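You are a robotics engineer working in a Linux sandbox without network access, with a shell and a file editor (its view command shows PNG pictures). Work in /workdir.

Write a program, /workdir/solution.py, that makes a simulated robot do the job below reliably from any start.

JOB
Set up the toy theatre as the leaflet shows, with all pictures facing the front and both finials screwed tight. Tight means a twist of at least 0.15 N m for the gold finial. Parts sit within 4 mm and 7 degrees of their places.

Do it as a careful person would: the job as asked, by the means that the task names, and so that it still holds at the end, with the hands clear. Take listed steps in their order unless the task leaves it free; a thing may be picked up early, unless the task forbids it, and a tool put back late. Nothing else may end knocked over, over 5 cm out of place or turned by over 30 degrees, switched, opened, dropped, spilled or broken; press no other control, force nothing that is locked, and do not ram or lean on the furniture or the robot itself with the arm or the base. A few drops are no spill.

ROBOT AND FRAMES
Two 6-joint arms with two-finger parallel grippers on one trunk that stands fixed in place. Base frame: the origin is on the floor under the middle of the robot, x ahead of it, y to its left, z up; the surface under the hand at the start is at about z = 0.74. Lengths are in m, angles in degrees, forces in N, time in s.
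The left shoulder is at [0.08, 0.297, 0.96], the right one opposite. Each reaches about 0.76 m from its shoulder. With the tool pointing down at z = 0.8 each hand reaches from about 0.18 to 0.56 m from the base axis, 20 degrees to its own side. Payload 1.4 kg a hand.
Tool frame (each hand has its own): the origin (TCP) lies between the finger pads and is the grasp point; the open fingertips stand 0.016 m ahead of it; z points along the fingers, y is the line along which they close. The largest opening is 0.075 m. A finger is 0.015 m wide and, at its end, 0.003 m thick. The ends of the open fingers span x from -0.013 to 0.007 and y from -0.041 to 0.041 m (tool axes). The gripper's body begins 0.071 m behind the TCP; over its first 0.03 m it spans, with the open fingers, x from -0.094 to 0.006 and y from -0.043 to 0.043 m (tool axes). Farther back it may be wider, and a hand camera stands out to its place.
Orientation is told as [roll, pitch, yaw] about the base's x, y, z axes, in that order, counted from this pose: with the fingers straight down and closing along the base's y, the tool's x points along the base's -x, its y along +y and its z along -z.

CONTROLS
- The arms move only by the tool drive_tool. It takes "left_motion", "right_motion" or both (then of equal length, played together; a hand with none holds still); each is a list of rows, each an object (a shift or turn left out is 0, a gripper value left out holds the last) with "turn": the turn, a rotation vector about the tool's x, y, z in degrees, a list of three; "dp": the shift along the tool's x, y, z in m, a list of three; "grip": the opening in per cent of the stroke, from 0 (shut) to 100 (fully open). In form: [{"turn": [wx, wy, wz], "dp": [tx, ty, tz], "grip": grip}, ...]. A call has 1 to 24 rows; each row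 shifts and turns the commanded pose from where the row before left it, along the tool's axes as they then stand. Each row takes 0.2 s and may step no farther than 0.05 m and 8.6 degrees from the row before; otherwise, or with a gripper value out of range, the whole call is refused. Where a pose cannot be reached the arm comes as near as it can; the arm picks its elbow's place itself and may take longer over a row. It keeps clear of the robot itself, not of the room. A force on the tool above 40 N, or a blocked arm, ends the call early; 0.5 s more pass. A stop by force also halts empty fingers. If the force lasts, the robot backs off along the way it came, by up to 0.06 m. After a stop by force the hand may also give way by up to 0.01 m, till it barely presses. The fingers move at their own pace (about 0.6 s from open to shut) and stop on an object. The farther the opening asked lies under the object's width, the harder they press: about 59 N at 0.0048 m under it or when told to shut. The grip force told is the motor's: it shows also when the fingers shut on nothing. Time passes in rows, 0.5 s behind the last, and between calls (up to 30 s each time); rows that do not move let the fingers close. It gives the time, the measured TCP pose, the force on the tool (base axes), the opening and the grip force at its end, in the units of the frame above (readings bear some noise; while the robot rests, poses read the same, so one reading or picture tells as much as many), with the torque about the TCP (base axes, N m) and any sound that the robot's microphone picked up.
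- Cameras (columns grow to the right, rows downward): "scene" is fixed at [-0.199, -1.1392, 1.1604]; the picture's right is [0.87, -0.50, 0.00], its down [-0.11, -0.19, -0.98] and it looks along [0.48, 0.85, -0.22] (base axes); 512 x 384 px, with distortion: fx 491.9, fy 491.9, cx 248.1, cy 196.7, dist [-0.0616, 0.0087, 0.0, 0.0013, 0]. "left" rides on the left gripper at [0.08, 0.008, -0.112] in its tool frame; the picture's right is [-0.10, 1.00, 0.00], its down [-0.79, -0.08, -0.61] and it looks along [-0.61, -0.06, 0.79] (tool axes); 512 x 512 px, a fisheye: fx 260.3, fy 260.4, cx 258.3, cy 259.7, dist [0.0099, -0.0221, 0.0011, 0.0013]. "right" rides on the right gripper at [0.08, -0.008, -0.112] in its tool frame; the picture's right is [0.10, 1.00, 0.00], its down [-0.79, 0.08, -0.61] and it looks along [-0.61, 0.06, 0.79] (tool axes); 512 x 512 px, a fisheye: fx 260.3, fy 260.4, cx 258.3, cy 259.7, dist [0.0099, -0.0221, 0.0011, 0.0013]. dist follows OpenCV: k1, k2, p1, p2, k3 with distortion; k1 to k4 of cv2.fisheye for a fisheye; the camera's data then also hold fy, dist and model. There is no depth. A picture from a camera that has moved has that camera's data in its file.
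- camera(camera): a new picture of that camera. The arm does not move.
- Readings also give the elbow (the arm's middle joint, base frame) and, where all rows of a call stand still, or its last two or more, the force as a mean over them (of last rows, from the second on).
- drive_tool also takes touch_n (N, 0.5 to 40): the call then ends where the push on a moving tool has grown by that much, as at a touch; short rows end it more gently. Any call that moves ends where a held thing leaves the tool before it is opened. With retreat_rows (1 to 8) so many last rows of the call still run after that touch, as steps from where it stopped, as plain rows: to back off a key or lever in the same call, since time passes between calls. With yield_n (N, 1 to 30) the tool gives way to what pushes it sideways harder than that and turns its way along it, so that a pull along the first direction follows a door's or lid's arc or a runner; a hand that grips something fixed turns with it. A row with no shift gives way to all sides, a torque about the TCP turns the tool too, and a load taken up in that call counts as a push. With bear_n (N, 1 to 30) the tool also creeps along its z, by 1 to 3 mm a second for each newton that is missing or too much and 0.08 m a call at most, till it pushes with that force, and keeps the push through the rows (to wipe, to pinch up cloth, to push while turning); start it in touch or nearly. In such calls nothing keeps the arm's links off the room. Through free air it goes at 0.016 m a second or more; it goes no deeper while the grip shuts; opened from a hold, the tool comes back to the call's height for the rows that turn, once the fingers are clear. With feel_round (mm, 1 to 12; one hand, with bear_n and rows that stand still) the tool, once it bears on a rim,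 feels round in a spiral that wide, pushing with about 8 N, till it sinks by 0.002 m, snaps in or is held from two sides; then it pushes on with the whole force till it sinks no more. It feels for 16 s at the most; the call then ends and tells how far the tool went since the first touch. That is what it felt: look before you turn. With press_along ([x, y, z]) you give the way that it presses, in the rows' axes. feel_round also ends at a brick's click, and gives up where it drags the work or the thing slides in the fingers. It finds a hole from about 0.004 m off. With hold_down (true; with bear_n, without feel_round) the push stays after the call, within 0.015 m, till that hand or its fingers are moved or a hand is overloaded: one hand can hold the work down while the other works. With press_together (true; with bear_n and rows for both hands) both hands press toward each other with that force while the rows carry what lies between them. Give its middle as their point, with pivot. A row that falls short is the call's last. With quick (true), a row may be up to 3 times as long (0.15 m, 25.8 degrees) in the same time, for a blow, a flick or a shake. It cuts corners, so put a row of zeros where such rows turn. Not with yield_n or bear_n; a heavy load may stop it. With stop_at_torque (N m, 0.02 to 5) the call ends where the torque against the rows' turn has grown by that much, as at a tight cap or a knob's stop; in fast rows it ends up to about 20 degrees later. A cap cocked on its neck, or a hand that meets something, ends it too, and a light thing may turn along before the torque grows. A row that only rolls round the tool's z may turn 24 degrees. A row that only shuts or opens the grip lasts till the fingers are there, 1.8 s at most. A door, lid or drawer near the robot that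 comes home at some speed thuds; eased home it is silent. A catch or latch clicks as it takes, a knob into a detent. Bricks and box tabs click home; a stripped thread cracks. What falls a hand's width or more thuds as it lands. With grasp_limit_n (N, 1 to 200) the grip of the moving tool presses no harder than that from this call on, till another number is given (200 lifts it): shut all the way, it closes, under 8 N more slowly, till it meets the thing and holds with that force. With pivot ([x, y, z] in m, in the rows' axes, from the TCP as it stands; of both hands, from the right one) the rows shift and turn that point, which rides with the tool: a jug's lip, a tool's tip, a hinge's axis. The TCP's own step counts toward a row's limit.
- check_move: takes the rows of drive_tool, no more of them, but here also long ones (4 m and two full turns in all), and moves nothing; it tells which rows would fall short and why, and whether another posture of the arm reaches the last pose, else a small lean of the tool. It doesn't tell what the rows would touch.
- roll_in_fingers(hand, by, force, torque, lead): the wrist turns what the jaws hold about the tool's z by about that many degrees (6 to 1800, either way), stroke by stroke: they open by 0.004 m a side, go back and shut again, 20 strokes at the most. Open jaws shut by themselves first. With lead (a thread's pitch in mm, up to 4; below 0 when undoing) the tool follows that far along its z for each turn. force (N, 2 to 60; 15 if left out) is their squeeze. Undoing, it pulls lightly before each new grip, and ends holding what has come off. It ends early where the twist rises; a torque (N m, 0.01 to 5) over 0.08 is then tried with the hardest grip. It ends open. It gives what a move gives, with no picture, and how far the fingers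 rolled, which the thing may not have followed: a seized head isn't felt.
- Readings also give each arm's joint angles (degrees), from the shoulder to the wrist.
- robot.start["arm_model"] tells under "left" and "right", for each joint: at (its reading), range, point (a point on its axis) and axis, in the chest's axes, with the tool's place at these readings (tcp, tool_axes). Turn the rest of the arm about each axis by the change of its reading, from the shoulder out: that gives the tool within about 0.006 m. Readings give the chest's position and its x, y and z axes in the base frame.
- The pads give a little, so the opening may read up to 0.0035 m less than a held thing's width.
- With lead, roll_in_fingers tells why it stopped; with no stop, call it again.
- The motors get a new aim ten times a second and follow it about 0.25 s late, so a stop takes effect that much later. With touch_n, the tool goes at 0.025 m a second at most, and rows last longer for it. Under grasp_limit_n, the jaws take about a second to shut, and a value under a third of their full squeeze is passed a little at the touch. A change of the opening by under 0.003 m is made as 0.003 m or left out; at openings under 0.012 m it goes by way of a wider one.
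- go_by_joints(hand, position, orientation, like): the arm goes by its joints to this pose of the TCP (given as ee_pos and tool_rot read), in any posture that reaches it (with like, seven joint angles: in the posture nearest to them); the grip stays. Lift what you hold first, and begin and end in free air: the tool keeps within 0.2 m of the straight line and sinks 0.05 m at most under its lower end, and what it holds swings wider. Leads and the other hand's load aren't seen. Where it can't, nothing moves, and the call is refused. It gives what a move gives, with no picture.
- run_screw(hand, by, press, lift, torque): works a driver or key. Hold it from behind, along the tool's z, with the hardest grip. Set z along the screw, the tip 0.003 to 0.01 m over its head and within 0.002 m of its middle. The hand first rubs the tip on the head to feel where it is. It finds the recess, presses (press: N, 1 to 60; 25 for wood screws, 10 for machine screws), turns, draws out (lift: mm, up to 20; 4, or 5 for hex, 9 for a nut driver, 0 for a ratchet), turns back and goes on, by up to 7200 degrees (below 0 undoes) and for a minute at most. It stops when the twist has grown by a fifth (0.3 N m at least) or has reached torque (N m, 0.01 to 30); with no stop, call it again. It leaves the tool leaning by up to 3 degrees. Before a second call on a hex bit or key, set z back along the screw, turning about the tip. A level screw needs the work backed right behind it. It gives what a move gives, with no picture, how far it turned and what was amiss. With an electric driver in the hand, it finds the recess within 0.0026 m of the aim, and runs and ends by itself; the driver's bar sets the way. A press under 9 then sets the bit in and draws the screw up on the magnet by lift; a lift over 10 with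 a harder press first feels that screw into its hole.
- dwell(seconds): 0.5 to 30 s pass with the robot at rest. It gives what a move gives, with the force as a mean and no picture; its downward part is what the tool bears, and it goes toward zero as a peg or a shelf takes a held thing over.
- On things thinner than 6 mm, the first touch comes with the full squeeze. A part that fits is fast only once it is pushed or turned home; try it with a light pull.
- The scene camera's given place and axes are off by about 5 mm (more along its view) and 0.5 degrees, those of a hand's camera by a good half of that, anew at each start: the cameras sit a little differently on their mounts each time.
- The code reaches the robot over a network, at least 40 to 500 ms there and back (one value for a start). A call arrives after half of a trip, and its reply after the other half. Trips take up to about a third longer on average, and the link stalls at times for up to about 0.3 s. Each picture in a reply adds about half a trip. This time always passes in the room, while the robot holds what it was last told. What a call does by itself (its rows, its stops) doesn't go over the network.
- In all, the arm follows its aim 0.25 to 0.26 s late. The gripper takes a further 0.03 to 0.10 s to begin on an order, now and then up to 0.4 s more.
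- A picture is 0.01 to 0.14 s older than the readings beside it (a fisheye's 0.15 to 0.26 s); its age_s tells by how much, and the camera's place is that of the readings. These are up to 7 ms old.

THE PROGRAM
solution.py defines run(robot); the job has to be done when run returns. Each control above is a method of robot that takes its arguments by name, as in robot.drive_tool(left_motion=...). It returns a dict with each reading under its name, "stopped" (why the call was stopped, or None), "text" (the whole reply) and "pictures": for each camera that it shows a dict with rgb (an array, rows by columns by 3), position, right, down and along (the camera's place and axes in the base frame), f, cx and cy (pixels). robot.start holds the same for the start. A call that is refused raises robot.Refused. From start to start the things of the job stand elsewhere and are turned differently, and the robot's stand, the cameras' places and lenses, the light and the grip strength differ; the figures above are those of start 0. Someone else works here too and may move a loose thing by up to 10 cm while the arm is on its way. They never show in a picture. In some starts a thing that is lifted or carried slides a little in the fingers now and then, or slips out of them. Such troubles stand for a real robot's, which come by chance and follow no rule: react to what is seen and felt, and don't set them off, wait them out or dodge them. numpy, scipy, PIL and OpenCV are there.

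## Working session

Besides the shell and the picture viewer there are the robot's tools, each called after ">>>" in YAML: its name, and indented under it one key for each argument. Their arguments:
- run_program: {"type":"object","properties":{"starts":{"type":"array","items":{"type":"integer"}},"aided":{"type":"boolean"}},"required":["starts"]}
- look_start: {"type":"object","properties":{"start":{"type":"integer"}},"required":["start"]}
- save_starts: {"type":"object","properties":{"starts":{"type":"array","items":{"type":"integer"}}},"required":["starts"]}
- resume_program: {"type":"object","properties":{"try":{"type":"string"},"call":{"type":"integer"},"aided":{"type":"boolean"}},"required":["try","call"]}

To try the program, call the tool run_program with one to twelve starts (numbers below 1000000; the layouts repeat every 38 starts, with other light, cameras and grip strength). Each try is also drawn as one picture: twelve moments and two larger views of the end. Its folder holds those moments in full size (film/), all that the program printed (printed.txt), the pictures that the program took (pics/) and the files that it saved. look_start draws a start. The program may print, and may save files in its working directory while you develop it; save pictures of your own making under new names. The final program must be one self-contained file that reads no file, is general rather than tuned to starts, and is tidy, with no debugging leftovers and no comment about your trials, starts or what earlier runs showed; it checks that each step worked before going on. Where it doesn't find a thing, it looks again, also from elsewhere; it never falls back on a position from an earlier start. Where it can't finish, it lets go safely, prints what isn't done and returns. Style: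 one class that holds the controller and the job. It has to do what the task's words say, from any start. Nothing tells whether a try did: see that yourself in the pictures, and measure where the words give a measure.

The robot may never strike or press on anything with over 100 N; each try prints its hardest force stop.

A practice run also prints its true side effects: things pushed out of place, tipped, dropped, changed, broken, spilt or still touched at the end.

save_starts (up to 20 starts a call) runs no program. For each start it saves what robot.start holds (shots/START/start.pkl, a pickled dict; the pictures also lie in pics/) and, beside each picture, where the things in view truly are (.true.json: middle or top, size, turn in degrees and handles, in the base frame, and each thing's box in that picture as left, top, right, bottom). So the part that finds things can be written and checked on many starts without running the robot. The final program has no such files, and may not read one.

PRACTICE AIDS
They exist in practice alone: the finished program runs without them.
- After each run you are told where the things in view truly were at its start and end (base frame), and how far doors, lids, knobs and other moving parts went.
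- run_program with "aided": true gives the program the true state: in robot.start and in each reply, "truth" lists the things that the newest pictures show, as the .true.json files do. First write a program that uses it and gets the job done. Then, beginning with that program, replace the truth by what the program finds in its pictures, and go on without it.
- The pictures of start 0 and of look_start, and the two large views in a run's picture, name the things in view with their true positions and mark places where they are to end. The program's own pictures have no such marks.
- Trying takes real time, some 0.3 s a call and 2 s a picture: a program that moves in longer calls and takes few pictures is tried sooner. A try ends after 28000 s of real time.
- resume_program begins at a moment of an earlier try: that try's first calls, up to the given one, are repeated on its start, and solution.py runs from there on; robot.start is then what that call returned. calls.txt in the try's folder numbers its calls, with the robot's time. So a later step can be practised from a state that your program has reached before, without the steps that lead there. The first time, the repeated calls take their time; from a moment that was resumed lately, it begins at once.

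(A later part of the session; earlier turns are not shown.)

```bash
cd /workdir; cat dev/job.py | sed -n 1,520p
```

```text
from plan import *


# ---------------------------------------------------------------- the controller and the job

DETOUR_COST = 2.0  # of a handover, and at least of any other extra move
FAIR_COST = 6.0  # a dearer plan is worth rearranging things for
FIRM_TWIST, ENOUGH_TWIST = 0.27, 0.2  # N m on a finial
FINIAL_OPENING = 0.036
THREAD_HEIGHT = 5.8 * MM  # how far a finial runs down its stud
SURVEYS = (  # stretches of the board and the table round it (x, y in mm): where things usually lie, then the rest
    (((-190, 60), (-420, -160)), ((-20, 190), (-420, -160)), ((-200, 60), (-200, 100)), ((-20, 170), (-200, 100))),
    (((-200, 30), (-200, 150)), ((-200, 150), (120, 420)), ((-150, 200), (-520, -300))),
    (((60, 200), (-200, 200)), ((-200, 150), (-420, -100)), ((-200, 150), (0, 350))),
)


class TheatreBuilder:
    def __init__(self, robot):
        self.robot = robot
        self.chance = np.random.default_rng(0)
        self.hands = [make_hand(name, robot.start) for name in ('left', 'right')]
        self.left, self.right = self.hands
        self.board = frame('board', None, pose((0.6, 0, TABLE_HEIGHT + 24 * MM)), board_model())
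        self.stage = frame('stage', self.board, pose(), stage_model())
        self.table = frame('table', self.board, pose(), table_model())
        self.leaflet = Thing(pose=pose((0.165, -0.05, -0.024)), half_width=0.34, evidence=60)
        self.parts = make_parts()
        self.setbacks = (RuntimeError, robot.Refused)
        self.optics = {}

    def other(self, hand):
        return self.right if hand is self.left else self.left

    def holder(self, part):
        return next((hand for hand in self.hands if hand.held is part), None)

    def nodes(self):
        return [self.board, self.stage, self.table] + [part for part in self.parts if part.parent is not None]

    # ------------------------------------------------------------ moving

    def call(self, control, **arguments):
        reply = getattr(self.robot, control)(**arguments)
        for hand in self.hands:
            take_readings(hand, reply)
        return reply

    def drive(self, hand, aims, **options):
        """Commands the hand through these poses; says whether it stopped short, which only an option may make it do."""
        rows = []
        for aim in aims:
            whole = twist_to(hand.aim, aim)
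            for left in range(int(max(length(whole[:3]) / 0.048, length(whole[3:]) / (8.5 * DEG))) + 1, 0, -1):
                step = twist_to(hand.aim, aim) / left
                shift, turn = step[:3].round(4), (step[3:] / DEG).round(2)
                rows.append({'dp': shift.tolist(), 'turn': turn.tolist()})
                hand.aim = nudge(hand.aim, np.r_[shift, turn * DEG])
        for start in range(0, len(rows), 24):
            reply = self.call('drive_tool', **{hand.name + '_motion': rows[start:start + 24]}, **options)
            if reply['stopped']:
                hand.aim = hand.read
                if not options:
                    raise RuntimeError(reply['stopped'])
                return True
        return False

    def glide(self, hand, aim, step):
        """Moves the command along a straight line and lets the arm settle."""
        twist = twist_to(hand.aim, aim)
        count = int(max(length(twist[:3]) / step, length(twist[3:]) / (step * 4))) + 1
        self.drive(hand, nudge(hand.aim, np.r_[1:count + 1, count][:, None] / count * twist))

    def move(self, hand, goal, step=0.006):
        """Moves the tool along a straight line to a true pose, leading each joint by its friction."""
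        joints, lags = joints_for(hand, goal)[0], lags_of(hand)
        pace = np.clip((joints - hand.joints) / (0.15 * DEG), -1, 1)
        self.glide(hand, to_links(hand, joints + pace * JOINT_LAGS + (1 - np.abs(pace)) * lags).tool, step)

    def settle(self, hand, goal):
        """Moves the tool a short way to a true pose, and makes up for it if it comes to rest beside that."""
        aim = goal
        for _ in range(3):
            miss = goal[:3, 3] - hand.tool.pose[:3, 3]
            if length(miss) < 1.5 * MM:
                break
            self.move(hand, aim, 0.004)
            aim = shifted(aim, 0.7 * np.clip(goal[:3, 3] - hand.tool.pose[:3, 3], -3 * MM, 3 * MM))

    def sweep(self, hand, tools, **options):
        """Moves the tool through true poses that lie close together; says whether it stopped short."""
        joints = joints_for(hand, tools)[0]
        pace = np.clip(np.diff(joints, axis=0, prepend=hand.joints[None]) / (0.15 * DEG), -1, 1)
        aims = to_links(hand, joints + pace * JOINT_LAGS).tool
        return self.drive(hand, [*aims, aims[-1], aims[-1]], **options)

    def set_opening(self, hand, opening):
        self.call('drive_tool', **{hand.name + '_motion': [{'grip': float(np.clip(opening / 0.075, 0, 1) * 100)}]})

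    def room(self, without=()):
        """What the arms have to keep clear of; a cutout that is lost may still stand in its rack."""
        lost = [frame(part.name, self.board, part.homes[0], part.model) for part in self.parts
                if part.kind == 'cutout' and part.parent is None]
        skin = np.concatenate([apply(world(node), node.model.skin) for node in self.nodes() + lost
                               if not any(node is other for other in (self.table, self.left.held, self.right.held, *without))])
        return Thing(board=self.board.pose, table=world(self.table), leaflet=self.leaflet,
                     things=cKDTree(skin[skin[:, 2] > TABLE_HEIGHT + 5 * MM], balanced_tree=False))

    def balls(self, hand):
        """Balls that fill the gripper and what it holds."""
        return gripper_balls(hand.opening, apply(inverse(hand.tool.pose) @ world(hand.held), hand.held.model.skin)
                             if hand.held else ())

    def body(self, hand):
        return arm_balls(hand, hand.joints[None], hand.tool.pose[None], self.balls(hand))

    def crossing(self, hand, tools):
        """How far the hand would reach across the other one at these poses."""
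        return hand.side * (self.other(hand).tool.pose[1, 3] - tools[..., 1, 3])

    def route(self, hand, goal):
        """Joint angles along a free way to the true pose; None if there is none."""
        room, gripper, other = self.room(), self.balls(hand), self.body(self.other(hand))
        ends = np.array([hand.joints, joints_for(hand, goal)[0]])
        tips = true_tool(hand, ends)[:, :3, 3]

        def gaps(joints):
            balls = arm_balls(hand, joints, true_tool(hand, joints), gripper)
            return np.minimum(gaps_in(room, *balls), gaps_between(*balls, other) - 0.012)

        end_gaps = gaps(ends)

        def free(joints):
            near = end_gaps + 0.3 * cdist(true_tool(hand, joints)[:, :3, 3], tips) - 1.5 * MM
            return gaps(joints) > np.minimum(0.02, near.min(1))

        wander = np.linspace(0.04, 0.2, 900)[:, None]
        tools = true_tool(hand, ends[0] + np.clip(self.chance.uniform(-0.4, 1.4, wander.shape), 0, 1) * (ends[1] - ends[0]))
        tools = nudge(tools, self.chance.normal(0, 3 * wander * (0, 0, 0, 1, 1, 1)))
        tools[:, :3, 3] += self.chance.normal((-0.3, 0, 1), 0.7, (len(tools), 3)) * wander
        stops, spare = joints_for(hand, tools)
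        return connect(ends, stops[spare > 3 * DEG], free, self.chance)

    def travel(self, hand, goal):
        """Takes the tool round all known things to a true pose; says whether it got there."""
        way = self.route(hand, goal)
        if way is None:
            return False
        steps = twist_to(*(to_links(hand, joints).tool for joints in (way[:-1], way[1:])))
        rows = np.r_[0, np.cumsum(np.max([length(steps[:, :3]) / 0.04, length(steps[:, 3:]) / (7.5 * DEG),
                                          np.abs(np.diff(way, axis=0)).max(1) / (9 * DEG)], 0) + 1e-9)]
        count = int(rows[-1]) + 3
        pace = np.minimum(1, 0.38 * np.minimum(np.arange(count) + 1, count - np.arange(count)))
        joints = np.array([np.interp(np.cumsum(pace) / pace.sum() * rows[-1], rows, angles) for angles in way.T]).T
        self.drive(hand, to_links(hand, joints).tool)
        return True

    # ------------------------------------------------------------ looking

    def view_of(self, hand, picture):
        blinds = [node for each in self.hands for node in (each.tool, *each.fingers)]
        self.optics[hand.name] = view = make_view(picture, hand.eye, blinds)
        view.hand = hand
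        return view

    def snap(self, hand):
        return self.view_of(hand, self.robot.camera(camera=hand.name)['pictures'][hand.name])

    def align(self, views, loose=(), stage_doubt=(0.5, 0.2)):
        """Fits the hands that took the views, the stage and the loose nodes (node, uncertainty) to the pictures.

        The result tells whether the pictures bore the fit out; if not, nothing is changed."""
        free = [(view.hand.tool, tool_doubt(view.hand)) for view in views] + [(self.stage, spread_flat(*stage_doubt)), *loose]
        before = [node.pose for node, _ in free]
        wanted = [self.board, self.stage] + [node for node, _ in loose if node is not self.board]
        result = fit(views, self.nodes(), wanted, free)
        result.good = all(count > 80 and share > 0.45 for count, share in result.by_view)
        if not result.good:
            for (node, _), place in zip(free, before):
                node.pose = place
            return result
        for k, view in enumerate(views):
            own = slice(6 * k, 6 * k + 6)
            learn_errors(view.hand, free[k][1], result.values[own], result.covariance[own, own])
        return result

    def keep(self, view):
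        """The view as it stays when the hands move on."""
        return Thing(**{**vars(view), 'eye': frozen(view.eye), 'blinds': [frozen(node) for node in view.blinds]})

    def aim(self, hand, points, distance, elevation, apart=(), avoid=()):
        """Takes the hand to where its camera sees the points from about this distance and elevation.

        It prefers directions that differ from those of the cameras 'apart', and leaves room for the arms 'avoid'."""
        target = points.mean(0)
        azimuths, slopes, rolls, ups, sides = self.chance.uniform((-150, 15, -70, 8, -25), (150, 85, 70, 42, 25), (9000, 5)).T * DEG
        ranges = distance * (1 + self.chance.random(len(slopes)) ** 2)
        sights = spin(azimuths[:, None] * Z) @ spin(slopes[:, None] * Y)
        cameras = pose(target - ranges[:, None] * sights[:, :, 0], sights @ spin(rolls[:, None] * X)
                       @ spin(sides[:, None] * Z - ups[:, None] * Y) @ np.c_[Y, Z, X])
        tools = cameras @ inverse(hand.eye.pose)
        joints, spare = joints_for(hand, tools)
        costs = (((slopes - elevation) / (25 * DEG)) ** 2 + (np.hypot(ups - 22 * DEG, sides) / (25 * DEG)) ** 2
                 + 0.3 * np.abs(rolls) + 4 * np.log(ranges / distance) + 1.5 * length((joints - hand.joints) * JOINT_LEVERS)
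                 + 30 * np.maximum(self.crossing(hand, tools), 0))
        for place in apart:
            costs += 2.5 * np.exp(-(length(sights[:, :, 0] - unit(target - place)) / 0.6) ** 2)
        order = np.argsort(costs)
        order = order[spare[order] > 5 * DEG]
        room, gripper, resting_at, offers = self.room(), self.balls(hand), hand.tool.pose, []
        lens = self.optics[hand.name]
        for some in np.split(order, range(30, len(order), 30)):
            if len(some) == 0 or len(offers) > 2 and costs[some[0]] > sorted(offers)[0][0]:
                break
            balls = arm_balls(hand, joints[some], tools[some], gripper)
            gaps = np.min([gaps_in(room, *balls)] + [gaps_between(*balls, arm) - 0.025
                                                      for arm in (self.body(self.other(hand)), *avoid)], 0)
            for k in some[gaps > 0.024]:
                hand.tool.pose = tools[k]
                pixels = project(lens, points)
                depths = look_along(lens, pixels, self.nodes())[2]
                seen = in_picture(lens, pixels, 15) & (depths > length(points - cameras[k, :3, 3]) - 0.025)
                offers.append((costs[k] + 6 * (1 - seen.mean()), k))
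        hand.tool.pose = resting_at
        return any(self.travel(hand, tools[k]) for _, k in sorted(offers)[:3])

    def look(self, hands, loose=()):
        """Takes pictures and fits the scene to them; a fit that fails is tried again with more doubt."""
        for stage_doubt in ((0.5, 0.2), (3.5, 1.2), (8, 3), (20, 8)):
            views = [self.snap(hand) for hand in hands]
            result = self.align(views, loose, stage_doubt)
            if result.good:
                break
            for hand in hands:
                hand.doubts = hand.doubts + np.diag(ERROR_SIZES ** 2) / 4
        result.views = [self.keep(view) for view in views]
        if result.good and not shows(result, self.stage):
            self.refit(self.stage, result, world(self.stage), spread_flat(15, 8), 0.25)
        return result

    def refit(self, node, result, guess, doubt, margin, least=0.0):
        """Fits the node alone to the result's views from this pose on.

        It stays there if the share of its outline that is found grows by the margin, and to the least share at least."""
        name, before, node.pose = node.name, node.pose, inverse(world(node.parent)) @ guess
        trial = fit(result.views, self.nodes(), [node], [(node, doubt)])
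        if trial.share[name] > max(least, result.share[name] + margin) and trial.count[name] > max(25, 0.7 * result.count[name]):
            result.share[name], result.count[name] = trial.share[name], trial.count[name]
        else:
            node.pose = before

    # ------------------------------------------------------------ finding things

    def board_in(self, view, hints):
        """The board's pose in the axes of the tool that took the view; None if the view doesn't show it."""
        floor = frame('floor', None, pose(TABLE_HEIGHT * Z), shape(box((150, 900), (-700, 700), (5, 6), 'table', exact=False)))
        patch = shape(box((-84, 84), (-114, 114), (0, 18), 'red', 'wood'), box((-120, 120), (-150, 150), (0, 0.1), 'board'))
        places = suggest(backdrop(view, [floor]), patch, [Z], np.arange(-30, 31, 6) * DEG, 2)
        tool, offers = view.hand.tool, [(0, None)]
        for guess in [place @ pose(18 * MM * Z) for _, place in places] + hints:
            with supposing((self.board, None, guess), (self.stage, self.board, pose()), (tool, None, tool.pose)):
                for doubt in (2, 1, 0.5):
                    free = [(tool, min(doubt, 1) * tool_doubt(view.hand)), (self.board, doubt * spread_flat(12, 2.5))]
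                    result = fit([view], self.nodes(), [self.board, self.stage], free)
                if result.share['stage'] > 0.5 and result.share['board'] > 0.45:
                    offers.append((result.by_view[0][1], inverse(tool.pose) @ self.board.pose))
        return max(offers, key=lambda offer: offer[0])[1]
< truncated lines 268-284 >
...    hints = [level(values + (0, 0, turn * DEG)) for turn in (0, -5, 5)]
        if seen:
            for (hand, _), error in zip(seen.values(), errors(values)):
                learn_errors(hand, tool_doubt(hand), error, 0.1 * np.eye(6))
                hand.tool.pose = true_tool(hand, hand.joints)
            self.board.pose = level(values)
        return len(seen)

    def find_board(self):
        """Finds the board in the first pictures, or else in new ones; the table stays where it is from then on."""
        views = [self.view_of(hand, self.robot.start['pictures'][hand.name]) for hand in self.hands]
        for view in views:
            fit([view], view.hand.fingers, view.hand.fingers, [(view.eye, spread(3, 0.3))])
        if self.lock_on_board(views) < 2:
            self.seek_board()
        self.table.parent, self.table.pose = None, self.board.pose

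    def seek_board(self):
        """Looks for the board with both hands from above."""
        counts = []
        for x, y in ((0.33, 0.2), (0.38, 0.14), (0.27, 0.3)):
            for hand in self.hands:
                self.shut_idle(hand)
                self.travel(hand, pose((x, y * hand.side, TABLE_HEIGHT + 0.26), spin(-15 * DEG * Y) @ TOOL_DOWN))
            counts.append(self.lock_on_board([self.snap(hand) for hand in self.hands]))
            if counts[-1] == 2:
                return
        if not any(counts):
            raise RuntimeError("the board with the stage isn't found")

    def find_leaflet(self, views):
        """Narrows the room that is kept for the leaflet behind the board down to where the views show it."""
        for y, turn in np.mgrid[-150:51:100, -9:10:9].reshape(2, -1).T:
            trial = frame('trial', self.table, pose(MM * np.array([195 + 2 * abs(turn), y, -24]), spin(turn * DEG * Z)), leaflet_model())
            result = fit(views, self.nodes() + [trial], [trial], [(trial, spread_flat(25, 4))], 4)
            evidence = (result.share['trial'] - 0.3) * result.count['trial']
            if evidence > self.leaflet.evidence:
                self.leaflet = Thing(pose=trial.pose, half_width=0.22, evidence=evidence)

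    def locate(self, parts, views):
        """Puts these parts where the views show them; returns those that they don't show."""
        usual = [(part, self.board.pose @ home) for part in parts for home in part.homes]
        last = [(part.guide, world(part)) for part in parts if part.parent is not None]
        for part in parts:
            part.parent = None
        known, missing = self.nodes(), list(parts)
        backs = [backdrop(view, known) for view in views]
        offers = [(*weigh(views, known, part.model, place), part) for part, place in usual]
        for first in {id(part.guide): part for part in parts}.values():
            seen = [weigh(views, known, guide, place) for guide, place in last if guide is first.guide]
            for _, place in seen + sightings(backs, known, first.guide, first.ups)[:8]:
                offers += [(*reading, part) for part in parts if part.guide is first.guide
                           for reading in readings_of(views, known, part, place)]
        while offers:
            score, place, part = max(offers, key=lambda offer: offer[0])
            if score < 0.75:
                break
            if part.kind == 'finial' and place[2, 2] > 0.9:
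                place = pose(place[:3, 3])
            part.parent = self.board if over_board(apply(inverse(self.board.pose) @ place, part.model.middle), 0) else self.table
            part.pose = inverse(part.parent.pose) @ place
            missing.remove(part)
            offers = [(*weigh(views, self.nodes(), other.model, there), other)
                      if worth > 0.55 and length(there[:3, 3] - place[:3, 3]) < part.model.radius + other.model.radius
                      else (worth, there, other) for worth, there, other in offers
                      if other is not part and not clash(part, place, other, there)]
        return missing

    def scan(self, xs, ys, apart):
        """A view of this stretch of the board (mm) from another side than the views 'apart'; or none."""
        points = apply(self.board.pose, np.mgrid[xs[0]:xs[1]:5j, ys[0]:ys[1]:5j, -15:0:1j].reshape(3, -1).T * MM)
        for hand in sorted(self.hands, key=lambda hand: (hand.held is not None, hand.side * (-100 - np.mean(ys)))):
            self.shut_idle(hand)
            if self.aim(hand, points, 0.3, 65 * DEG, [view.eye.pose[:3, 3] for view in apart]):
                result = self.look([hand])
                return result.views if result.good else []
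        return []

    def search(self, parts, near=()):
        """Finds these parts: it looks round the points 'near', and at more and more of the table."""
        views = []
        first = [(around(x, 110), around(y, 110)) for x, y, _ in apply(inverse(self.board.pose), np.reshape(near, (-1, 3))) / MM]
        for stretches in ((*first, *SURVEYS[0]), (*first, *SURVEYS[1]), SURVEYS[2]):
            for xs, ys in stretches:
                views += self.scan(xs, ys, views)
            if not views:
                self.seek_board()
                continue
            self.find_leaflet(views)
            parts = self.locate(parts, views)
            if not parts:
                break

    def scattered(self):
        """The parts that are still to be installed and don't stand in racks."""
        return [part for part in self.parts if part.kind != 'cutout' and not part.done]

    # ------------------------------------------------------------ choosing holds

    def target(self, part):
        """The part's place on the stage; for a part that other parts bear, as these stand."""
        strays = np.array([apply(bearer.pose @ inverse(bearer.place) @ part.place, foot) - apply(part.place, foot)
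                           for bearer, foot in zip(part.bearers, part.feet) if bearer.parent is self.stage] or [0 * Z])
        slant = (strays[-1, 0] - strays[0, 0]) / 0.2
        return world(self.stage) @ shifted(part.place, strays.mean(0) * (1, 1, 0)) @ turned(slant * Z)

    def stroke(self, hand, part, grip):
        """The longest clockwise turn, in steps, through which the hand can take the finial on its stud with this grip."""
        turns = turned(-np.arange(0, 720, 6)[:, None] * DEG * Z)
        tools = self.target(part) @ turns @ grip
        joints, spare = joints_for(hand, tools)
        free = (spare > 4 * DEG) & (joints_for(hand, shifted(tools, 0.025 * Z))[1] > 2 * DEG)
        balls = arm_balls(hand, joints[free], tools[free], gripper_balls(FINIAL_OPENING))
        free[free] = gaps_in(self.room([part]), *balls, 4 * MM) > 1.5 * MM
        runs = ndimage.label(free)[0]
        return turns[free & (runs == np.bincount(runs, free).argmax())]

    def goal_costs(self, hand, part, grips):
        place = self.target(part)
        slants = np.arccos(np.clip(-(place @ grips.poses)[:, 2, 2], -1, 1))
        if part.kind != 'finial':
            return grip_costs(hand, part, grips, place, self.room([part]), 4.5 * MM) + (slants / (50 * DEG)) ** 2
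        _, firsts, kinds = np.unique(np.round(grips.poses[:, 2, :3], 2), return_index=True, return_inverse=True, axis=0)
        steps = np.array([len(self.stroke(hand, part, grip)) for grip in grips.poses[firsts]])[kinds.ravel()]
        return np.where((steps > 12) & (slants < 50 * DEG), grips.costs + 50 / (steps + 1) + (slants / (25 * DEG)) ** 2, np.inf)

    def source_costs(self, hand, part, grips):
        """What each grip costs where the part lies, and the best approach to it: the fingers' slack and their skew.

        A long part that lies loose rolls into line as skewed fingers shut."""
        loose = part.kind in ('post', 'arch') and world(part)[2, 2] < 0.93
        ways = [(7 * MM, 0, 0), (3 * MM, 0, 2)] + [(7 * MM, angle * DEG, (angle / 18) ** 2) for angle in (-12, 12, -24, 24) if loose]
        slacks, angles, _ = np.transpose(ways)
        rolls = turned(np.outer(angles, Z if part.kind == 'post' else Y))
        skews, room = pose(grips.middles) @ rolls[:, None] @ pose(-grips.middles), self.room([part])
        costs = np.array([grip_costs(hand, part, grips, world(part), room, slack, skew) + np.where(grips.rolls | (angle == 0), extra, np.inf)
                          for skew, (slack, angle, extra) in zip(skews, ways)])
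        return costs.min(0), [(slacks[way], skews[way, k]) for k, way in enumerate(costs.argmin(0))]

    def meeting(self, part, giver, taker):
        """A pose in the air at which the part can pass from one hold to the other; None if there is none."""
        if part.kind == 'finial' or not holds_agree(giver, taker, part.model):
            return None
        axes = Rotation.random(12000, random_state=self.chance).as_matrix()
        spot = np.array([min(0.36, self.board.pose[0, 3] - 0.12), self.board.pose[1, 3] / 2, TABLE_HEIGHT + 0.13])
        strays = self.chance.normal((0, 0, 0.03), (0.04, 0.06, 0.04), (len(axes), 3))
        places = pose(spot + strays - axes @ (giver.pose[:3, 3] + taker.pose[:3, 3]) / 2, axes)
        costs = length(strays) / 0.1
        for hold in (giver, taker):
            spare = to_joints(hold.hand, places @ hold.pose)[1]
            costs += np.where(spare > 10 * DEG, 3 * np.exp(-np.abs(spare) / (15 * DEG)), np.inf)
        room = self.room([part])
        for k in np.argsort(costs)[:min(25, np.isfinite(costs).sum())]:
            arms, gaps = [], []
            for hold in (giver, taker):
                tools = places[k] @ hold.pose @ pose(np.array([0 * Z, -0.05 * Z]))
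                joints, spare = joints_for(hold.hand, tools)
                load = apply(inverse(hold.pose), part.model.skin)
                gaps += [gaps_in(room, *arm_balls(hold.hand, joints, tools, gripper_balls(hold.width + 0.02, load))) - 0.02,
                         spare - 5 * DEG]
                arms.append(arm_balls(hold.hand, joints, tools, PALM_BALLS))
            if np.min(gaps) > 0 and min(gaps_between(*arms[0], arms[1]).min(), gaps_between(*arms[1], arms[0]).min()) > 0.015:
                return places[k]

    def plan(self, part):
        """The cheapest chain of holds that takes the part to the stage, and the poses at which it changes hands."""
        grips = part.grips
        ends = {hand.name: self.goal_costs(hand, part, grips) for hand in self.hands}
        firsts = []
        for hand in self.hands:
            if hand.held is part:
                now = Thing(poses=inverse(part.pose)[None], widths=np.array([hand.width]), costs=np.zeros(1))
                firsts.append((shortlist(hand, now, now.costs, 1)[0], 0, self.goal_costs(hand, part, now)[0]))
            elif part is not self.other(hand).held:
                costs, approaches = self.source_costs(hand, part, grips)
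                for hold in shortlist(hand, grips, costs, 10) + shortlist(hand, grips, costs + ends[hand.name], 2):
                    hold.slack, hold.skew = approaches[hold.index]
                    firsts.append((hold, costs[hold.index], ends[hand.name][hold.index] - grips.costs[hold.index]))
        lasts = {hand.name: shortlist(hand, grips, ends[hand.name], 12) for hand in self.hands}
        middles = {hand.name: shortlist(hand, grips, grips.costs + self.chance.random(len(grips.costs)), 40) for hand in self.hands}
        chains = []
        for first, cost, rest in firsts:
            own, other = first.hand.name, self.other(first.hand).name
            chains.append((cost + rest, [first]))
            chains += [(cost + DETOUR_COST + ends[other][last.index], [first, last]) for last in lasts[other]]
            chains += [(cost + 2 * DETOUR_COST + grips.costs[middle.index] + ends[own][last.index], [first, middle, last])
                       for middle in middles[other] for last in lasts[own][:4]]
        meetings = {}
        for cost, holds in sorted(chains, key=lambda chain: chain[0]):
            if cost == np.inf:
                break
            for giver, taker in zip(holds, holds[1:]):
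                if (id(giver), id(taker)) not in meetings:
                    meetings[id(giver), id(taker)] = self.meeting(part, giver, taker)
                taker.meeting = meetings[id(giver), id(taker)]
                if taker.meeting is None:
                    break
            else:
                return cost, holds
        return np.inf, []

    def outlook(self, part):
        """What the part will cost to install once the parts before it stand on the stage."""
        with supposing(*[(each, self.stage, each.place) for each in self.parts[:self.parts.index(part)]
                         if each.parent is not self.stage and not each.kind == part.kind == 'finial']):
            return self.plan(part)[0]

    def free_spots(self, part, ups):
        """Poses in which the part can rest on the board, clear of other things; those near its place come first."""
        spots = pose(self.chance.uniform((-0.17, -0.36, -0.018), (0.12, 0.36, -0.018), (9000, 3)),
                     spin(self.chance.integers(12, size=(9000, 1)) * 30 * DEG * Z))
        spots = spots @ np.resize([resting(part.model, up) for up in ups], spots.shape)
        skins = apply(spots, part.model.skin[thin_out(part.model.skin, 0.01)])
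        inside = over_board(skins, 5 * MM).all(1)
        gaps = self.room([part]).things.query(apply(self.board.pose, skins[inside]), distance_upper_bound=0.1)[0].min(1)
        spots = spots[inside][gaps > 9 * MM]
        spots = spots[np.argsort(length(spots[:, :2, 3] - part.place[:2, 3]) - 6 * np.minimum(gaps[gaps > 9 * MM], 0.035))]
        sides = spots[:, :3, 0] * (part.kind != 'finial')
        return self.board.pose @ spots[thin_out(np.c_[spots[:, :2, 3] / 0.04, sides], 1)]

    def shelf(self, part):
        """The best way to put the part aside: what that and installing it from there cost, the hold and the spot."""
        offers, room, spots = [], self.room([part]), self.free_spots(part, part.rests)[:60]
        for hand in self.hands:
            takes, approaches = self.source_costs(hand, part, part.grips)
            some = np.argsort(takes)[:min(400, np.isfinite(takes).sum())]
            grips = Thing(poses=part.grips.poses[some], widths=part.grips.widths[some], costs=takes[some])
            for spot in spots if len(some) else ():
                costs = grip_costs(hand, part, grips, spot, room, 7 * MM)
                if costs.min() < np.inf:
                    hold = shortlist(hand, grips, costs, 1)[0]
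                    hold.slack, hold.skew = approaches[some[hold.index]]
                    offers.append((costs.min() + 10 * length(spot[:2, 3] - self.target(part)[:2, 3]), costs.min(), hold, spot))
        ways = []
        for _, cost, hold, spot in sorted(offers, key=lambda offer: offer[0])[:12]:
            with supposing((part, self.board, inverse(self.board.pose) @ spot)):
                ways.append((cost + self.outlook(part), hold, spot))
```

```bash
cd /workdir; sed -n 520,830p dev/job.py
```

```text
                ways.append((cost + self.outlook(part), hold, spot))
            if sum(way[0] < np.inf for way in ways) == 4:
                break
        return min(ways, key=lambda way: way[0], default=(np.inf, None, None))

    def swung(self, hand, pull):
        """The board's pose once this hand has pulled its handle so far: it swings about the other handle."""
        pivot = pose(-hand.side * HANDLE_Y * Y)
        return self.board.pose @ pivot @ turned(hand.side * pull / (2 * HANDLE_Y) * Z) @ inverse(pivot)

    def pulled(self, hand):
        """How much nearer to the robot the handle on this side is than it was at first."""
        return -apply(inverse(self.table.pose) @ self.board.pose, hand.side * HANDLE_Y * Y)[0]

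    # ------------------------------------------------------------ handling

    def shut_idle(self, hand):
        if hand.held is None and hand.opening > 2 * MM:
            self.set_opening(hand, 0)

    def park(self, hand):
        """Takes the hand out of the way to its own side; says whether it got there."""
        spots = [pose((x, y * hand.side, TABLE_HEIGHT + z), TOOL_DOWN) for x, y, z in ((0.27, 0.36, 0.23), (0.22, 0.45, 0.2))]
        if any(self.travel(hand, spot) for spot in spots):
            return True
        self.withdraw(hand)
        return any(self.travel(hand, spot) for spot in spots)

    def reach(self, hand, goal):
        """Takes the tool to a true pose; the other hand makes way if it has to."""
        other = self.other(hand)
        there = arm_balls(hand, joints_for(hand, goal[None])[0], goal[None], self.balls(hand))
        if other.held is None and (self.crossing(hand, goal) > 0 or gaps_between(*there, self.body(other))[0] < 0.04):
            self.park(other)
        if self.travel(hand, goal):
            return
        if other.held is None:
            self.park(other)
        if not any(self.travel(hand, goal) for _ in range(2)):
            raise RuntimeError(f'the {hand.name} hand finds no free way')

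    def standoff(self, hand, goal, way):
        """How far the tool has to go from this pose in this direction to be clear of everything."""
        distances = np.arange(0.03, 0.125, 0.01)
        tools = shifted(goal, distances[:, None] * way)
        joints, spare = joints_for(hand, tools)
        gaps = gaps_in(self.room(), *arm_balls(hand, joints, tools, self.balls(hand)))
        return distances[np.argmax(np.cumprod((spare > 2 * DEG) & (gaps > 0)) * np.minimum(gaps, 0.018) - 0.02 * distances)]

    def withdraw(self, hand):
        """Takes the hand straight out from between things: upward with its load, else backward."""
        way = Z if hand.held else way_out(hand.tool.pose)
        self.move(hand, shifted(hand.tool.pose, self.standoff(hand, hand.tool.pose, way) * way))

    def doubt(self, part, hands, scale):
        """How far the part may be from where it was last seen."""
        upright = world(part)[2, 2] > 0.98
        if self.holder(part):
            slip = scale * (1 if any(part is not hand.held for hand in hands) else 0.15)
            tips = 0.2 * scale if part.kind == 'finial' else (0.8, 2.5 * slip, 0.8)
            roll = 4 * scale * (part.kind == 'post' and self.holder(part).width < 7 * MM)
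            return np.c_[spread_about(part, (1.5 * slip, 0.4, 1.5 * slip), tips, world(part.parent)),
                         spread_about(part, 0, roll, world(part))[:, 5]]
        if part.kind == 'finial' and upright:
            return spread_about(part, 1.5 * scale, 0.2)
        if part.kind in ('cutout', 'post') and upright:
            return spread_about(part, 0.5 * scale, scale * np.array([1.5 if part.kind == 'post' else 0.4, 2, 0.7]), world(part))
        return spread_about(part, 1.5 * scale, 2 * scale)

    def guesses(self, part, before, share):
        """Other poses that the part may have taken: shifted, turned in the fingers, sunk into its place, tipped there,
        leaning in its rack."""
        others = [world(part.parent) @ before] if share < 0.7 else []
        if self.holder(part):
            others += [part.parent.pose @ turned(angle * DEG * Y) @ before for angle in (-50, -25, 25, 50) if share < 0.45]
        elif length(self.misses(part)).max() < 0.02:
            tips = pose(part.feet) @ turned(np.outer((-6, 6), X) * DEG) @ pose(-part.feet)
            others += [self.target(part), *self.target(part) @ tips][:3 if part.kind == 'cutout' else 1]
        elif part.kind == 'cutout' and world(part)[2, 2] > 0.98:
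            others += [self.board.pose @ part.homes[0] @ turned(angle * DEG * Y) for angle in (-4, 4)]
        return others

    def confirm(self, part, before, hands, result):
        """Tries whether the result's views show the part better in another pose; says whether they then show it."""
        if result.good:
            for guess in self.guesses(part, before, result.share[part.name]):
                self.refit(part, result, guess, self.doubt(part, hands, 3), 0.12 if self.holder(part) else 0.04)
            for guess in world(part) @ part.mixups[1:] if result.share[part.name] < 0.7 else ():
                self.refit(part, result, guess, self.doubt(part, hands, 2), 0.18, 0.62)
        return result.good and shows(result, part, 0.52 if part.kind in ('post', 'arch') else 0.4)

    def glance(self, part, hands, scale=1):
        """Looks at the part and brings its pose up to date, looking again round about if need be; says whether it shows."""
        before = part.pose
        for doubt in (scale, 6):
            bearers = [(each, self.doubt(each, hands, 0.5)) for each in part.bearers if each.parent is self.stage]
            result = self.look(hands, [(part, self.doubt(part, hands, doubt)), *bearers])
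            if self.confirm(part, before, hands, result):
                if not alike(part.model, before, part.pose, 0.35):
                    raise RuntimeError(f'the {part.name} has moved')
                return True
            part.pose = before
        return False

    def watch(self, part, hands, scale=1):
        if not self.glance(part, hands, scale):
            raise RuntimeError(f"the {part.name} isn't seen where it should be")

    def squeeze(self, hand, width, name):
        """Shuts the hand on a thing of this width."""
        self.set_opening(hand, 0)
        hand.width = width
        if abs(hand.opening - width + MM) > 2.5 * MM + 0.1 * width:
            raise RuntimeError(f'the fingers missed the {name}')

    def close_in(self, part, hold, grip, way, start, hands):
        """Brings the open hand from this distance to its hold on the part, looking as it goes, and takes the part."""
        def short_of(distance):
            goal = world(part) @ grip
            return shifted(goal, distance * way(goal))

        hand = hold.hand
        self.reach(hand, short_of(start))
        for distance in (*np.arange(start - 0.02, 0.012, -0.025), 0):
            self.watch(part, hands)
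            goal = short_of(0)[None]
            if gaps_in(self.room([part]), *arm_balls(hand, joints_for(hand, goal)[0], goal, self.balls(hand)), 9 * MM)[0] < -0.5 * MM:
                raise RuntimeError(f'the fingers have no room at the {part.name}')
            self.move(hand, short_of(distance))
        self.watch(part, hands)
        if length(hand.tool.pose[:3, 3] - short_of(0)[:3, 3]) > 2 * MM:
            self.move(hand, short_of(0))
        self.squeeze(hand, hold.width, part.name)
        slide = twist_to(hold.pose, inverse(world(part)) @ hand.tool.pose) * (1, 0, 1, 0, 1, 0)
        part.parent, part.pose, hand.held = hand.tool, inverse(nudge(hold.pose, slide)), part

    def take(self, part, hold):
        hand, goal = hold.hand, world(part) @ hold.skew @ hold.pose
        self.set_opening(hand, hold.width + 2 * hold.slack)
        self.close_in(part, hold, hold.skew @ hold.pose, way_out, self.standoff(hand, goal, way_out(goal)), [hand])

    def hand_over(self, part, giver, hold):
        self.reach(giver, hold.meeting @ inverse(part.pose))
        self.set_opening(hold.hand, hold.width + 0.02)
        self.close_in(part, hold, hold.pose, lambda tool: -tool[:3, 2], 0.05, self.hands)
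        giver.held = None
        self.set_opening(giver, giver.width + 0.02)
        self.move(giver, giver.tool.pose @ pose(-0.05 * Z))

    def let_go(self, hand, parent):
        attach(hand.held, parent)
        hand.held = None
        self.set_opening(hand, hand.width + 9 * MM)

    def set_down(self, hand, spot):
        """Puts the hand's load down on the board in this pose."""
        part = hand.held
        goal = spot @ inverse(part.pose)
        self.reach(hand, shifted(goal, self.standoff(hand, goal, Z) * Z))
        for height in (0.015, -1.5 * MM):
            self.glance(part, [hand])
            self.move(hand, shifted(spot, height * Z) @ inverse(part.pose), 0.004)
        self.let_go(hand, self.board)
        part.pose = inverse(self.board.pose) @ spot
        self.withdraw(hand)

    def shelve(self, part, limit=np.inf):
        """Puts the part aside if it costs less than this limit to install it that way; says whether it did."""
        cost, hold, spot = self.shelf(part)
        if cost < limit:
            self.take(part, hold)
            self.withdraw(hold.hand)
            self.set_down(hold.hand, spot)
        return cost < limit

    def handle_hold(self, hand, pull):
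        """The best hold on the board's handle for this pull, and its cost."""
        grips, costs = handle_grips(hand), 0
        for place in (self.board.pose, self.swung(hand, 1.15 * pull)):
            with supposing((self.board, None, place)):
                costs = costs + grip_costs(hand, self.board, grips, place, self.room([self.board]), 0.008)
        return costs.min(), Thing(pose=grips.poses[costs.argmin()], width=grips.widths[0])

    def drag_board(self, hand, pull):
        """Swings one end of the board toward the robot, or back, by its handle."""
        cost, hold = self.handle_hold(hand, pull)
        if cost == np.inf:
            raise RuntimeError(f"the {hand.name} hand can't take the board by its handle")
        goal, sliding = self.pulled(hand) + pull, [(self.board, spread_flat(3, 0.6))]
        self.set_opening(hand, hold.width + 0.016)
        grip = self.board.pose @ hold.pose
        way = way_out(grip)
        self.reach(hand, shifted(grip, self.standoff(hand, grip, way) * way))
        for distance in (0.025, 0):
            self.look([hand])
            self.move(hand, shifted(grip, distance * way))
        self.squeeze(hand, hold.width, "board's handle")
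        for _ in range(24):
            step = np.clip(goal - self.pulled(hand), -0.02, 0.02)
            if abs(step) < 6 * MM or length(hand.aim[:3, 3] - hand.read[:3, 3]) > 0.07:
                break
            self.glide(hand, self.swung(hand, step) @ inverse(self.board.pose) @ hand.aim, 0.003)
            self.board.pose = self.swung(hand, (hold.pose - inverse(self.board.pose) @ hand.tool.pose)[0, 3])
            self.look([hand], sliding)
        self.move(hand, self.board.pose @ hold.pose, 0.003)
        self.set_opening(hand, hold.width + 0.016)
        self.withdraw(hand)
        self.look(self.face_stage(60 * DEG), sliding)
        if abs(goal - self.pulled(hand)) > 0.025:
            raise RuntimeError("the board doesn't follow the hand")

    def face_stage(self, elevation, apart=()):
        """Points the cameras at the stage and what stands on it, not from the places 'apart'; returns the hands that see it."""
        points = np.concatenate([apply(world(node), node.model.skin[::150]) for node in self.nodes()
                                 if self.stage in (node, node.parent)])
        hands = []
        for hand in self.hands:
            self.shut_idle(hand)
            if self.aim(hand, points, 0.32, elevation, [*apart, *(world(each.eye)[:3, 3] for each in hands)]):
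                hands.append(hand)
        return hands or self.hands

    def pull_board(self, hand, pull):
        """Brings the board nearer, or takes it back; what its front edge would push off the table is put aside first."""
        for part in self.scattered():
            if part.parent is not None:
                skin = apply(inverse(self.board.pose) @ world(part), part.model.skin)
                low = skin[(skin[:, 2] < -0.021) & (skin[:, 0] < -0.17)]
                if (pull * (hand.side * low[:, 1] + HANDLE_Y) / (2 * HANDLE_Y) > 0.012).any():
                    self.shelve(part)
        self.drag_board(hand, pull)
        self.search(self.scattered())

    def return_board(self):
        for hand in self.hands:
            if self.pulled(hand) > 0.025 and not hand.held:
                self.drag_board(hand, -self.pulled(hand))

    def make_way(self, part, cost):
        """Rearranges things if the part then costs clearly less to install; says whether it did."""
        if part.kind != 'cutout' and self.shelve(part, cost - DETOUR_COST):
            return True
        for other in self.scattered():
            if other is not part and other.parent in (self.board, self.table):
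                with supposing((other, None, other.pose)):
                    easier = self.plan(part)[0] < cost - 2 * DETOUR_COST
                if easier and self.shelve(other):
                    return True
        return self.swing_board(cost, lambda: self.plan(part)[0])

    def swing_board(self, cost, reckon):
        """Swings the board if a cost, reckoned anew for that, then comes clearly down; says whether it did."""
        offers = [(cost, None, 0)]
        for hand in self.hands:
            for pull in (0.06, 0.11, 0.16, -self.pulled(hand)):
                if abs(pull) > 0.04 and sum(map(self.pulled, self.hands)) + pull < 0.24:
                    with supposing((self.board, None, self.swung(hand, pull))):
                        then = reckon()
                    offers.append((then + DETOUR_COST + 15 * max(pull, 0) + 0.3 * self.handle_hold(hand, pull)[0], hand, pull))
        _, hand, pull = min(offers, key=lambda offer: offer[0])
        if hand:
            self.pull_board(hand, pull)
        return hand is not None

    # ------------------------------------------------------------ fitting parts

    def misses(self, part):
        """How far the part's feet are from their places, in the stage's axes."""
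        return (apply(world(part), part.feet) - apply(self.target(part), part.feet)) @ world(self.stage)[:3, :3]

    def slant(self, part):
        """How far the part is turned from its place."""
        miss = inverse(self.target(part)) @ world(part)
        return np.arccos(min(1, miss[2, 2])) if part.kind == 'finial' else length(spin_of(miss[:3, :3]))

    def engaged(self, part):
        """Whether the part stands free in its opening or on its stud."""
        near = (np.abs(self.misses(part)) < (0.006, 0.006, 0.01)).all()
        return near and self.slant(part) < 20 * DEG and not self.holder(part)

    def seated(self, part):
        misses = self.misses(part)
        return np.abs(misses[:, 2]).max() < 3.5 * MM and length(misses[:, :2]).max() < 4 * MM and self.slant(part) < 6 * DEG

    def leans(self, part):
        """Whether the part is a cutout that has tipped in the play of its slot."""
        middle = part.model.middle
        return part.kind == 'cutout' and length(apply(world(part), middle) - apply(self.target(part), middle)) > 3 * MM

    def above(self, part, height):
        """The pose of the tool that holds the part at this height over its place."""
        return shifted(self.target(part), height * Z) @ inverse(part.pose)

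    def stand_by(self, part, hand, tools):
        """Sends the other hand to watch the part's place, clear of these poses of the tool; returns the hands that see it."""
        watcher = self.other(hand)
        middles, radii = arm_balls(hand, joints_for(hand, tools)[0], tools, self.balls(hand))
        points = np.r_[apply(self.target(part), part.feet) + part.depth * Z, apply(world(part), part.model.skin[::200])]
        self.shut_idle(watcher)
        if self.aim(watcher, points, 0.19, 35 * DEG, [world(hand.eye)[:3, 3]], [(each[None], radii) for each in middles]):
            return [hand, watcher]
        self.park(watcher)
        return [hand]

    def touch(self, part, hand, hands, offset, look):
        """Lifts the part a little and sets it straight down, aiming this far from its place; returns where its feet come to rest."""
        def aimed(height):
            return shifted(self.above(part, height), world(self.stage)[:3, :2] @ offset[:2])

        self.move(hand, aimed(part.depth + 7 * MM), 0.004)
        if look:
```

```bash
cd /workdir; sed -n 830,1114p dev/job.py
```

```text
        if look:
            self.watch(part, hands)
        self.move(hand, aimed(offset[2]), 0.002)
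        self.watch(part, hands)
        return self.misses(part)

    def press_home(self, part, hand, hands):
        """Presses the part down, rocking it if it sticks; says whether it went in."""
        angles = np.arange(24)[:, None] * 30 * DEG
        for press, rock in ((4, 0), (4, 2.5), (10, 4)):
            if rock:
                rocks = pose((rock * spin(angles * Z) @ X - press * Z) * MM, spin(0.4 * rock * DEG * np.sin(1.5 * angles) * Z))
                self.sweep(hand, self.target(part) @ rocks @ inverse(part.pose))
            self.move(hand, self.above(part, -press * MM), 0.002)
            self.watch(part, hands)
            if self.misses(part)[:, 2].max() < 2.5 * MM:
                break
        return self.misses(part)[:, 2].max() < part.depth / 2

    def peck(self, part, hand, hands):
        """Sets the part lightly on its opening till it goes in, learning from each miss and trying round about.

        A finial sinks so little that it first stands beside its bore on the stud, to show the height of a miss."""
        aim, sunk, drift = (part.depth - 3.5 * MM) * Z, part.depth - 1.5 * MM, np.zeros(3)
        if part.kind == 'finial':
            inward = -7 * MM * np.sign(part.place[1, 3]) * Y
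            rim = np.clip(self.touch(part, hand, hands, aim + inward, True)[0, 2], *around(part.depth, 2.5 * MM))
            aim, sunk = (rim - 5 * MM) * Z, rim - 1.4 * MM
        for attempt in range(22):
            offset = 0.55 * MM * np.sqrt(max(attempt - 2, 0)) * spin(2.4 * attempt * Z) @ X - drift / (attempt + 0.7)
            misses = self.touch(part, hand, hands, aim + offset, part.bearers or attempt % 4 == 0)
            drift += np.clip(misses.mean(0) * (1, 1, 0) - offset, -3 * MM, 3 * MM)
            if misses[:, 2].max() < sunk and length(misses[:, :2]).max() < 6 * MM:
                if part.kind == 'finial' or self.press_home(part, hand, hands):
                    return
                sunk -= 0.4 * MM
        if part.kind == 'finial':
            turns = self.stroke(hand, part, inverse(part.pose))
            self.sweep(hand, self.target(part) @ pose(part.depth * Z) @ turns[len(turns) // 6::-1] @ inverse(part.pose))
        raise RuntimeError(f"the {part.name} doesn't go in")

    def insert(self, part, hand):
        """Carries the part to its place and puts it in, or on its stud; returns the hands that see it."""
        turns = np.eye(4)[None]
        if part.kind == 'finial':
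            turns = self.stroke(hand, part, inverse(part.pose))
            if len(turns) == 0:
                raise RuntimeError(f"the {hand.name} hand can't turn the {part.name}")
            start = inverse(turns[len(turns) // 6])
            part.pose, turns = part.pose @ start, turns[::4] @ start
        goal = self.above(part, part.depth)
        self.reach(hand, shifted(goal, self.standoff(hand, goal, Z) * Z))
        self.glance(part, [hand])
        hands = self.stand_by(part, hand, self.target(part) @ turns @ inverse(part.pose))
        self.watch(part, hands, 2)
        for height in np.arange(self.misses(part)[:, 2].min() - 0.022, part.depth + 0.013, -0.022):
            self.move(hand, self.above(part, height))
            self.watch(part, hands)
        self.peck(part, hand, hands)
        return hands

    def regrip(self, part, hand, tool):
        """Shuts the fingers on the finial at this pose, or a little higher if they meet the arch as well."""
        for lift in (0, 2 * MM, 4 * MM):
            self.settle(hand, shifted(tool, lift * Z))
            self.squeeze(hand, hand.width, part.name)
            if hand.opening < hand.width:
                return
            self.set_opening(hand, FINIAL_OPENING)
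        raise RuntimeError(f"the fingers don't get a clean hold on the {part.name}")

    def tighten(self, part, hand, tools):
        """Turns the finial through these poses, step by step, till it resists firmly; says whether it does."""
        def twist_at(tool):
            self.sweep(hand, tool[None])
            return hand.twist

        frictions = ndimage.median_filter([twist_at(tool) for tool in tools[1:]], 3, mode='mirror')
        self.sweep(hand, tools[::-1])
        self.regrip(part, hand, tools[0])
        twists = []
        for tool, friction in zip(tools[1:], frictions):
            twists.append(twist_at(tool) - friction)
            if twists[-1] > FIRM_TWIST or np.sum(np.array(twists) > ENOUGH_TWIST) == 6:
                return True
        return False

    def screw(self, part, hand, hands):
        """Runs the finial that the hand holds on its stud down, stroke by stroke, and tightens it."""
        def stroke(press):
            stray = np.clip(self.misses(part)[0], (-3 * MM, -3 * MM, 0), (3 * MM, 3 * MM, THREAD_HEIGHT))
            return self.target(part) @ pose(stray - press * Z) @ turns @ grip

        def nearest(tools):
            return length(twist_to(hand.tool.pose, tools)[:, 3:]).argmin()

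        grip = inverse(part.pose)
        turns = self.stroke(hand, part, grip)
        attach(part, self.stage)
        hand.held = None
        resists = self.sweep(hand, stroke(3 * MM)[nearest(stroke(0)):], stop_at_torque=0.12)
        for count in range(800 // len(turns)):
            self.set_opening(hand, FINIAL_OPENING)
            self.sweep(hand, stroke(0)[nearest(stroke(0))::-1])
            if resists or count % 2 == 0:
                self.watch(part, hands)
            if not resists:
                self.regrip(part, hand, stroke(0)[0])
                resists = self.sweep(hand, stroke(1.5 * MM)[1:], stop_at_torque=0.12)
            elif self.tighten(part, hand, stroke(0)[:11]):
                self.set_opening(hand, FINIAL_OPENING)
                return
            else:
                resists = False
        raise RuntimeError(f"the {part.name} doesn't get tight")

    # ------------------------------------------------------------ the job

    def install(self, part):
        """Takes the part from wherever it is to its place, and checks that it sits there."""
        if part.parent is None:
            raise RuntimeError(f"the {part.name} isn't found")
        held = self.holder(part)
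        if held or part.kind == 'finial' or not self.seated(part) or self.leans(part):
            engaged = self.engaged(part)
            cost, holds = self.plan(part)
            for _ in range(3):
                if cost < FAIR_COST or held or engaged and holds or not self.make_way(part, cost):
                    break
                cost, holds = self.plan(part)
            if not holds:
                if held:
                    self.put_away(part)
                raise RuntimeError(f'no hand can take the {part.name} to its place')
            hand = holds[-1].hand
            if not held:
                self.take(part, holds[0])
            if not engaged or len(holds) > 1:
                if not held:
                    self.withdraw(holds[0].hand)
                for giver, taker in zip(holds, holds[1:]):
                    self.hand_over(part, giver.hand, taker)
                hands = self.insert(part, hand)
            elif part.kind == 'finial':
                self.park(self.other(hand))
                hands = [hand]
            else:
                hands = self.stand_by(part, hand, hand.tool.pose[None])
                self.watch(part, hands)
                self.press_home(part, hand, hands)
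            if part.kind == 'finial':
                self.screw(part, hand, hands)
            else:
                self.move(hand, self.above(part, 0), 0.002)
                self.let_go(hand, self.stage)
            self.withdraw(hand)
            self.watch(part, hands)
            if not self.seated(part):
                raise RuntimeError(f"the {part.name} doesn't sit right")
        attach(part, self.stage)
        part.done = True

    def put_away(self, part):
        """Sets the held part down on a free spot, on a side that it rests on if the hand can manage that."""
        hand = self.holder(part)
        grip = Thing(poses=inverse(part.pose)[None], widths=np.array([hand.width]), costs=np.zeros(1))
        room = self.room()
        for ups in (part.rests, [world(part)[2, :3]]):
            for spot in self.free_spots(part, ups):
                if grip_costs(hand, part, grip, spot, room, 4.5 * MM)[0] < np.inf:
                    return self.set_down(hand, spot)
        raise RuntimeError(f'there is no place to put the {part.name} down')

    def recover(self, part):
        """Frees the hands after a setback and finds the loose parts again."""
        near = [apply(world(each), each.model.middle) for each in self.parts
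                if each.parent and (each is part or self.holder(each))]
        for hand in self.hands:
            if hand.held and hand.opening < hand.width / 2:
                hand.held.parent, hand.held = None, None
            if not hand.held and hand.squeeze > 5 and hand.opening > 1.5 * MM:
                self.set_opening(hand, hand.opening + 9 * MM)
        for hand in sorted(self.hands, key=lambda hand: hand.held is not None):
            self.withdraw(hand)
            if hand.held and hand.held is not part:
                self.put_away(hand.held)
        if not (part and self.holder(part)):
            self.search([each for each in self.parts if not self.holder(each)
                         and (each is part or each.parent is None or each in self.scattered())], near)

    def persist(self, action, *part):
        """Does a step of the job, recovering from setbacks a few times."""
        for attempt in range(5):
            try:
                if attempt:
                    self.recover(*part or [None])
                return action(*part)
            except self.setbacks as setback:
                print('setback:', setback)
        raise RuntimeError('giving up')

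    def misplaced(self, part):
        """Whether the part lies on the stage, or will be out of reach once the scenery stands."""
        x, y, _ = apply(inverse(world(self.stage)) @ world(part), part.model.skin).T
        behind = part.kind != 'finial' and ((x > 0) & (np.abs(y) < 0.2)).any()
        return ((np.abs(x) < 0.08) & (np.abs(y) < 0.11)).any() or behind and self.outlook(part) > 2 * FAIR_COST

    def clear_stage(self):
        for part in self.scattered():
            if part.parent is not None and self.misplaced(part) and not self.shelve(part):
                if self.swing_board(np.inf, lambda: self.shelf(part)[0]) and part.parent is not None:
                    self.shelve(part)

    def next_part(self):
        """The first part that isn't installed; of the two posts, one that can be taken, and the upper one."""
        waiting = [part for part in self.parts if not part.done]
        posts = [part for part in waiting if part.kind == 'post' and part.parent is not None]
        if waiting[0].kind != 'post' or len(posts) < 2:
            return waiting[0]
        return min(posts, key=lambda post: (self.plan(post)[0] == np.inf, -apply(world(post), post.model.middle)[2]))

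    def inspect(self):
        """Looks the theatre over from several sides, and takes back the parts that don't sit right."""
        for part in self.parts:
            part.parent, part.pose = self.stage, part.place
        loose = [(part, self.doubt(part, self.hands, 1)) for part in self.parts]
        views, wings = [], apply(world(self.stage), [(0, y, z) for y in (-0.3, 0.3) for z in (0.15, 0.35)])
        unseen = doubtful = self.parts
        for elevation in (30, 45, 20, 55):
            result = self.look(self.face_stage(elevation * DEG, [*wings, *(view.eye.pose[:3, 3] for view in views)]), loose)
            views += result.views if result.good else []
            if len(views) > 2:
                result = Thing(**vars(fit(views, self.nodes(), self.parts, loose)), views=views, good=True)
                unseen = [part for part in self.parts if not self.confirm(part, part.place, self.hands, result)]
                doubtful = [part for part in self.parts if part in unseen or not self.seated(part) or self.leans(part)]
                if not doubtful or len(views) > 4:
                    break
        for part in doubtful:
            part.done = False
        if unseen:
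            self.search(unseen)

    def stand_down(self):
        for hand in self.hands:
            with suppress(*self.setbacks):
                if hand.held or hand.squeeze < 5:
                    self.withdraw(hand)
                if hand.held:
                    self.put_away(hand.held)
        with suppress(*self.setbacks):
            self.return_board()
        for hand in self.hands:
            with suppress(*self.setbacks):
                self.park(hand)

    def prepare(self):
        self.find_board()
        for part in self.parts:
            part.grips = make_grips(part)
            if part.homes:
                part.parent, part.pose = self.board, part.homes[0]
        self.search(self.scattered())
        self.persist(self.clear_stage)

    def assemble(self):
        while not all(part.done for part in self.parts):
            self.persist(self.install, self.next_part())
        self.persist(self.return_board)
        self.persist(self.inspect)

    def build(self):
        try:
            self.prepare()
            for _ in range(4):
                if not all(part.done for part in self.parts):
                    self.assemble()
        except self.setbacks as setback:
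            print(setback)
        self.stand_down()
        undone = [part.name for part in self.parts if not part.done]
        print('Not done: ' + ', '.join(undone) if undone else 'The theatre is set up.')


def run(robot):
    TheatreBuilder(robot).build()
```

```bash
cd /workdir; cat tmp/x2.py; PYTHONPATH=tmp timeout 550 python tmp/x2.py runs/040_start176 tower 160 400 1 2>&1 | cut -c1-160
```

```text
"""x2.py RUN part from to step: refit the part alone in recorded pictures"""
import sys; sys.path.insert(0,'/workdir/dev')
from replay import *
import __main__; __main__.Thing=Thing
np.set_printoptions(precision=1,suppress=True,linewidth=200)
run,name,a,b,step=sys.argv[1],sys.argv[2],*map(int,sys.argv[3:6])
P={p.name:p for p in make_parts()}; p=P[name]
for l in [l for l in lessons(run) if a<=l['n']<=b][::step]:
    v,nodes=rebuild(run,l); node=next(n for n in nodes if n.name==name); goal=l['poses']['stage']@p.place
    best=None
    for tilt in (0,-6,6):
        node.pose=goal@turned(tilt*DEG*X)
        r=fit([v],nodes,[node],[(node,spread_about(node,1,np.array([3,2,0.7]),world(node)))])
        if best is None or r.share[name]>best[0]+.02: best=(r.share[name],r.count[name],twist_to(goal,node.pose)*np.r_[[1e3]*3,[1/DEG]*3])
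    print(l['n'],l['hand'],f'{best[0]:.2f}',best[1],best[2])
Traceback (most recent call last):
  File "/workdir/tmp/x2.py", line 3, in <module>
    from replay import *
  File "/workdir/dev/replay.py", line 2, in <module>
    from job import *
  File "/workdir/dev/job.py", line 1, in <module>
    from plan import *
  File "/workdir/dev/plan.py", line 1, in <module>
    from find import *
  File "/workdir/dev/find.py", line 1, in <module>
    from arm import *
  File "/workdir/dev/arm.py", line 1, in <module>
    from kit import *
  File "/workdir/dev/kit.py", line 1, in <module>
    from see import *
  File "/workdir/dev/see.py", line 4, in <module>
    import cv2
ModuleNotFoundError: No module named 'cv2'
```

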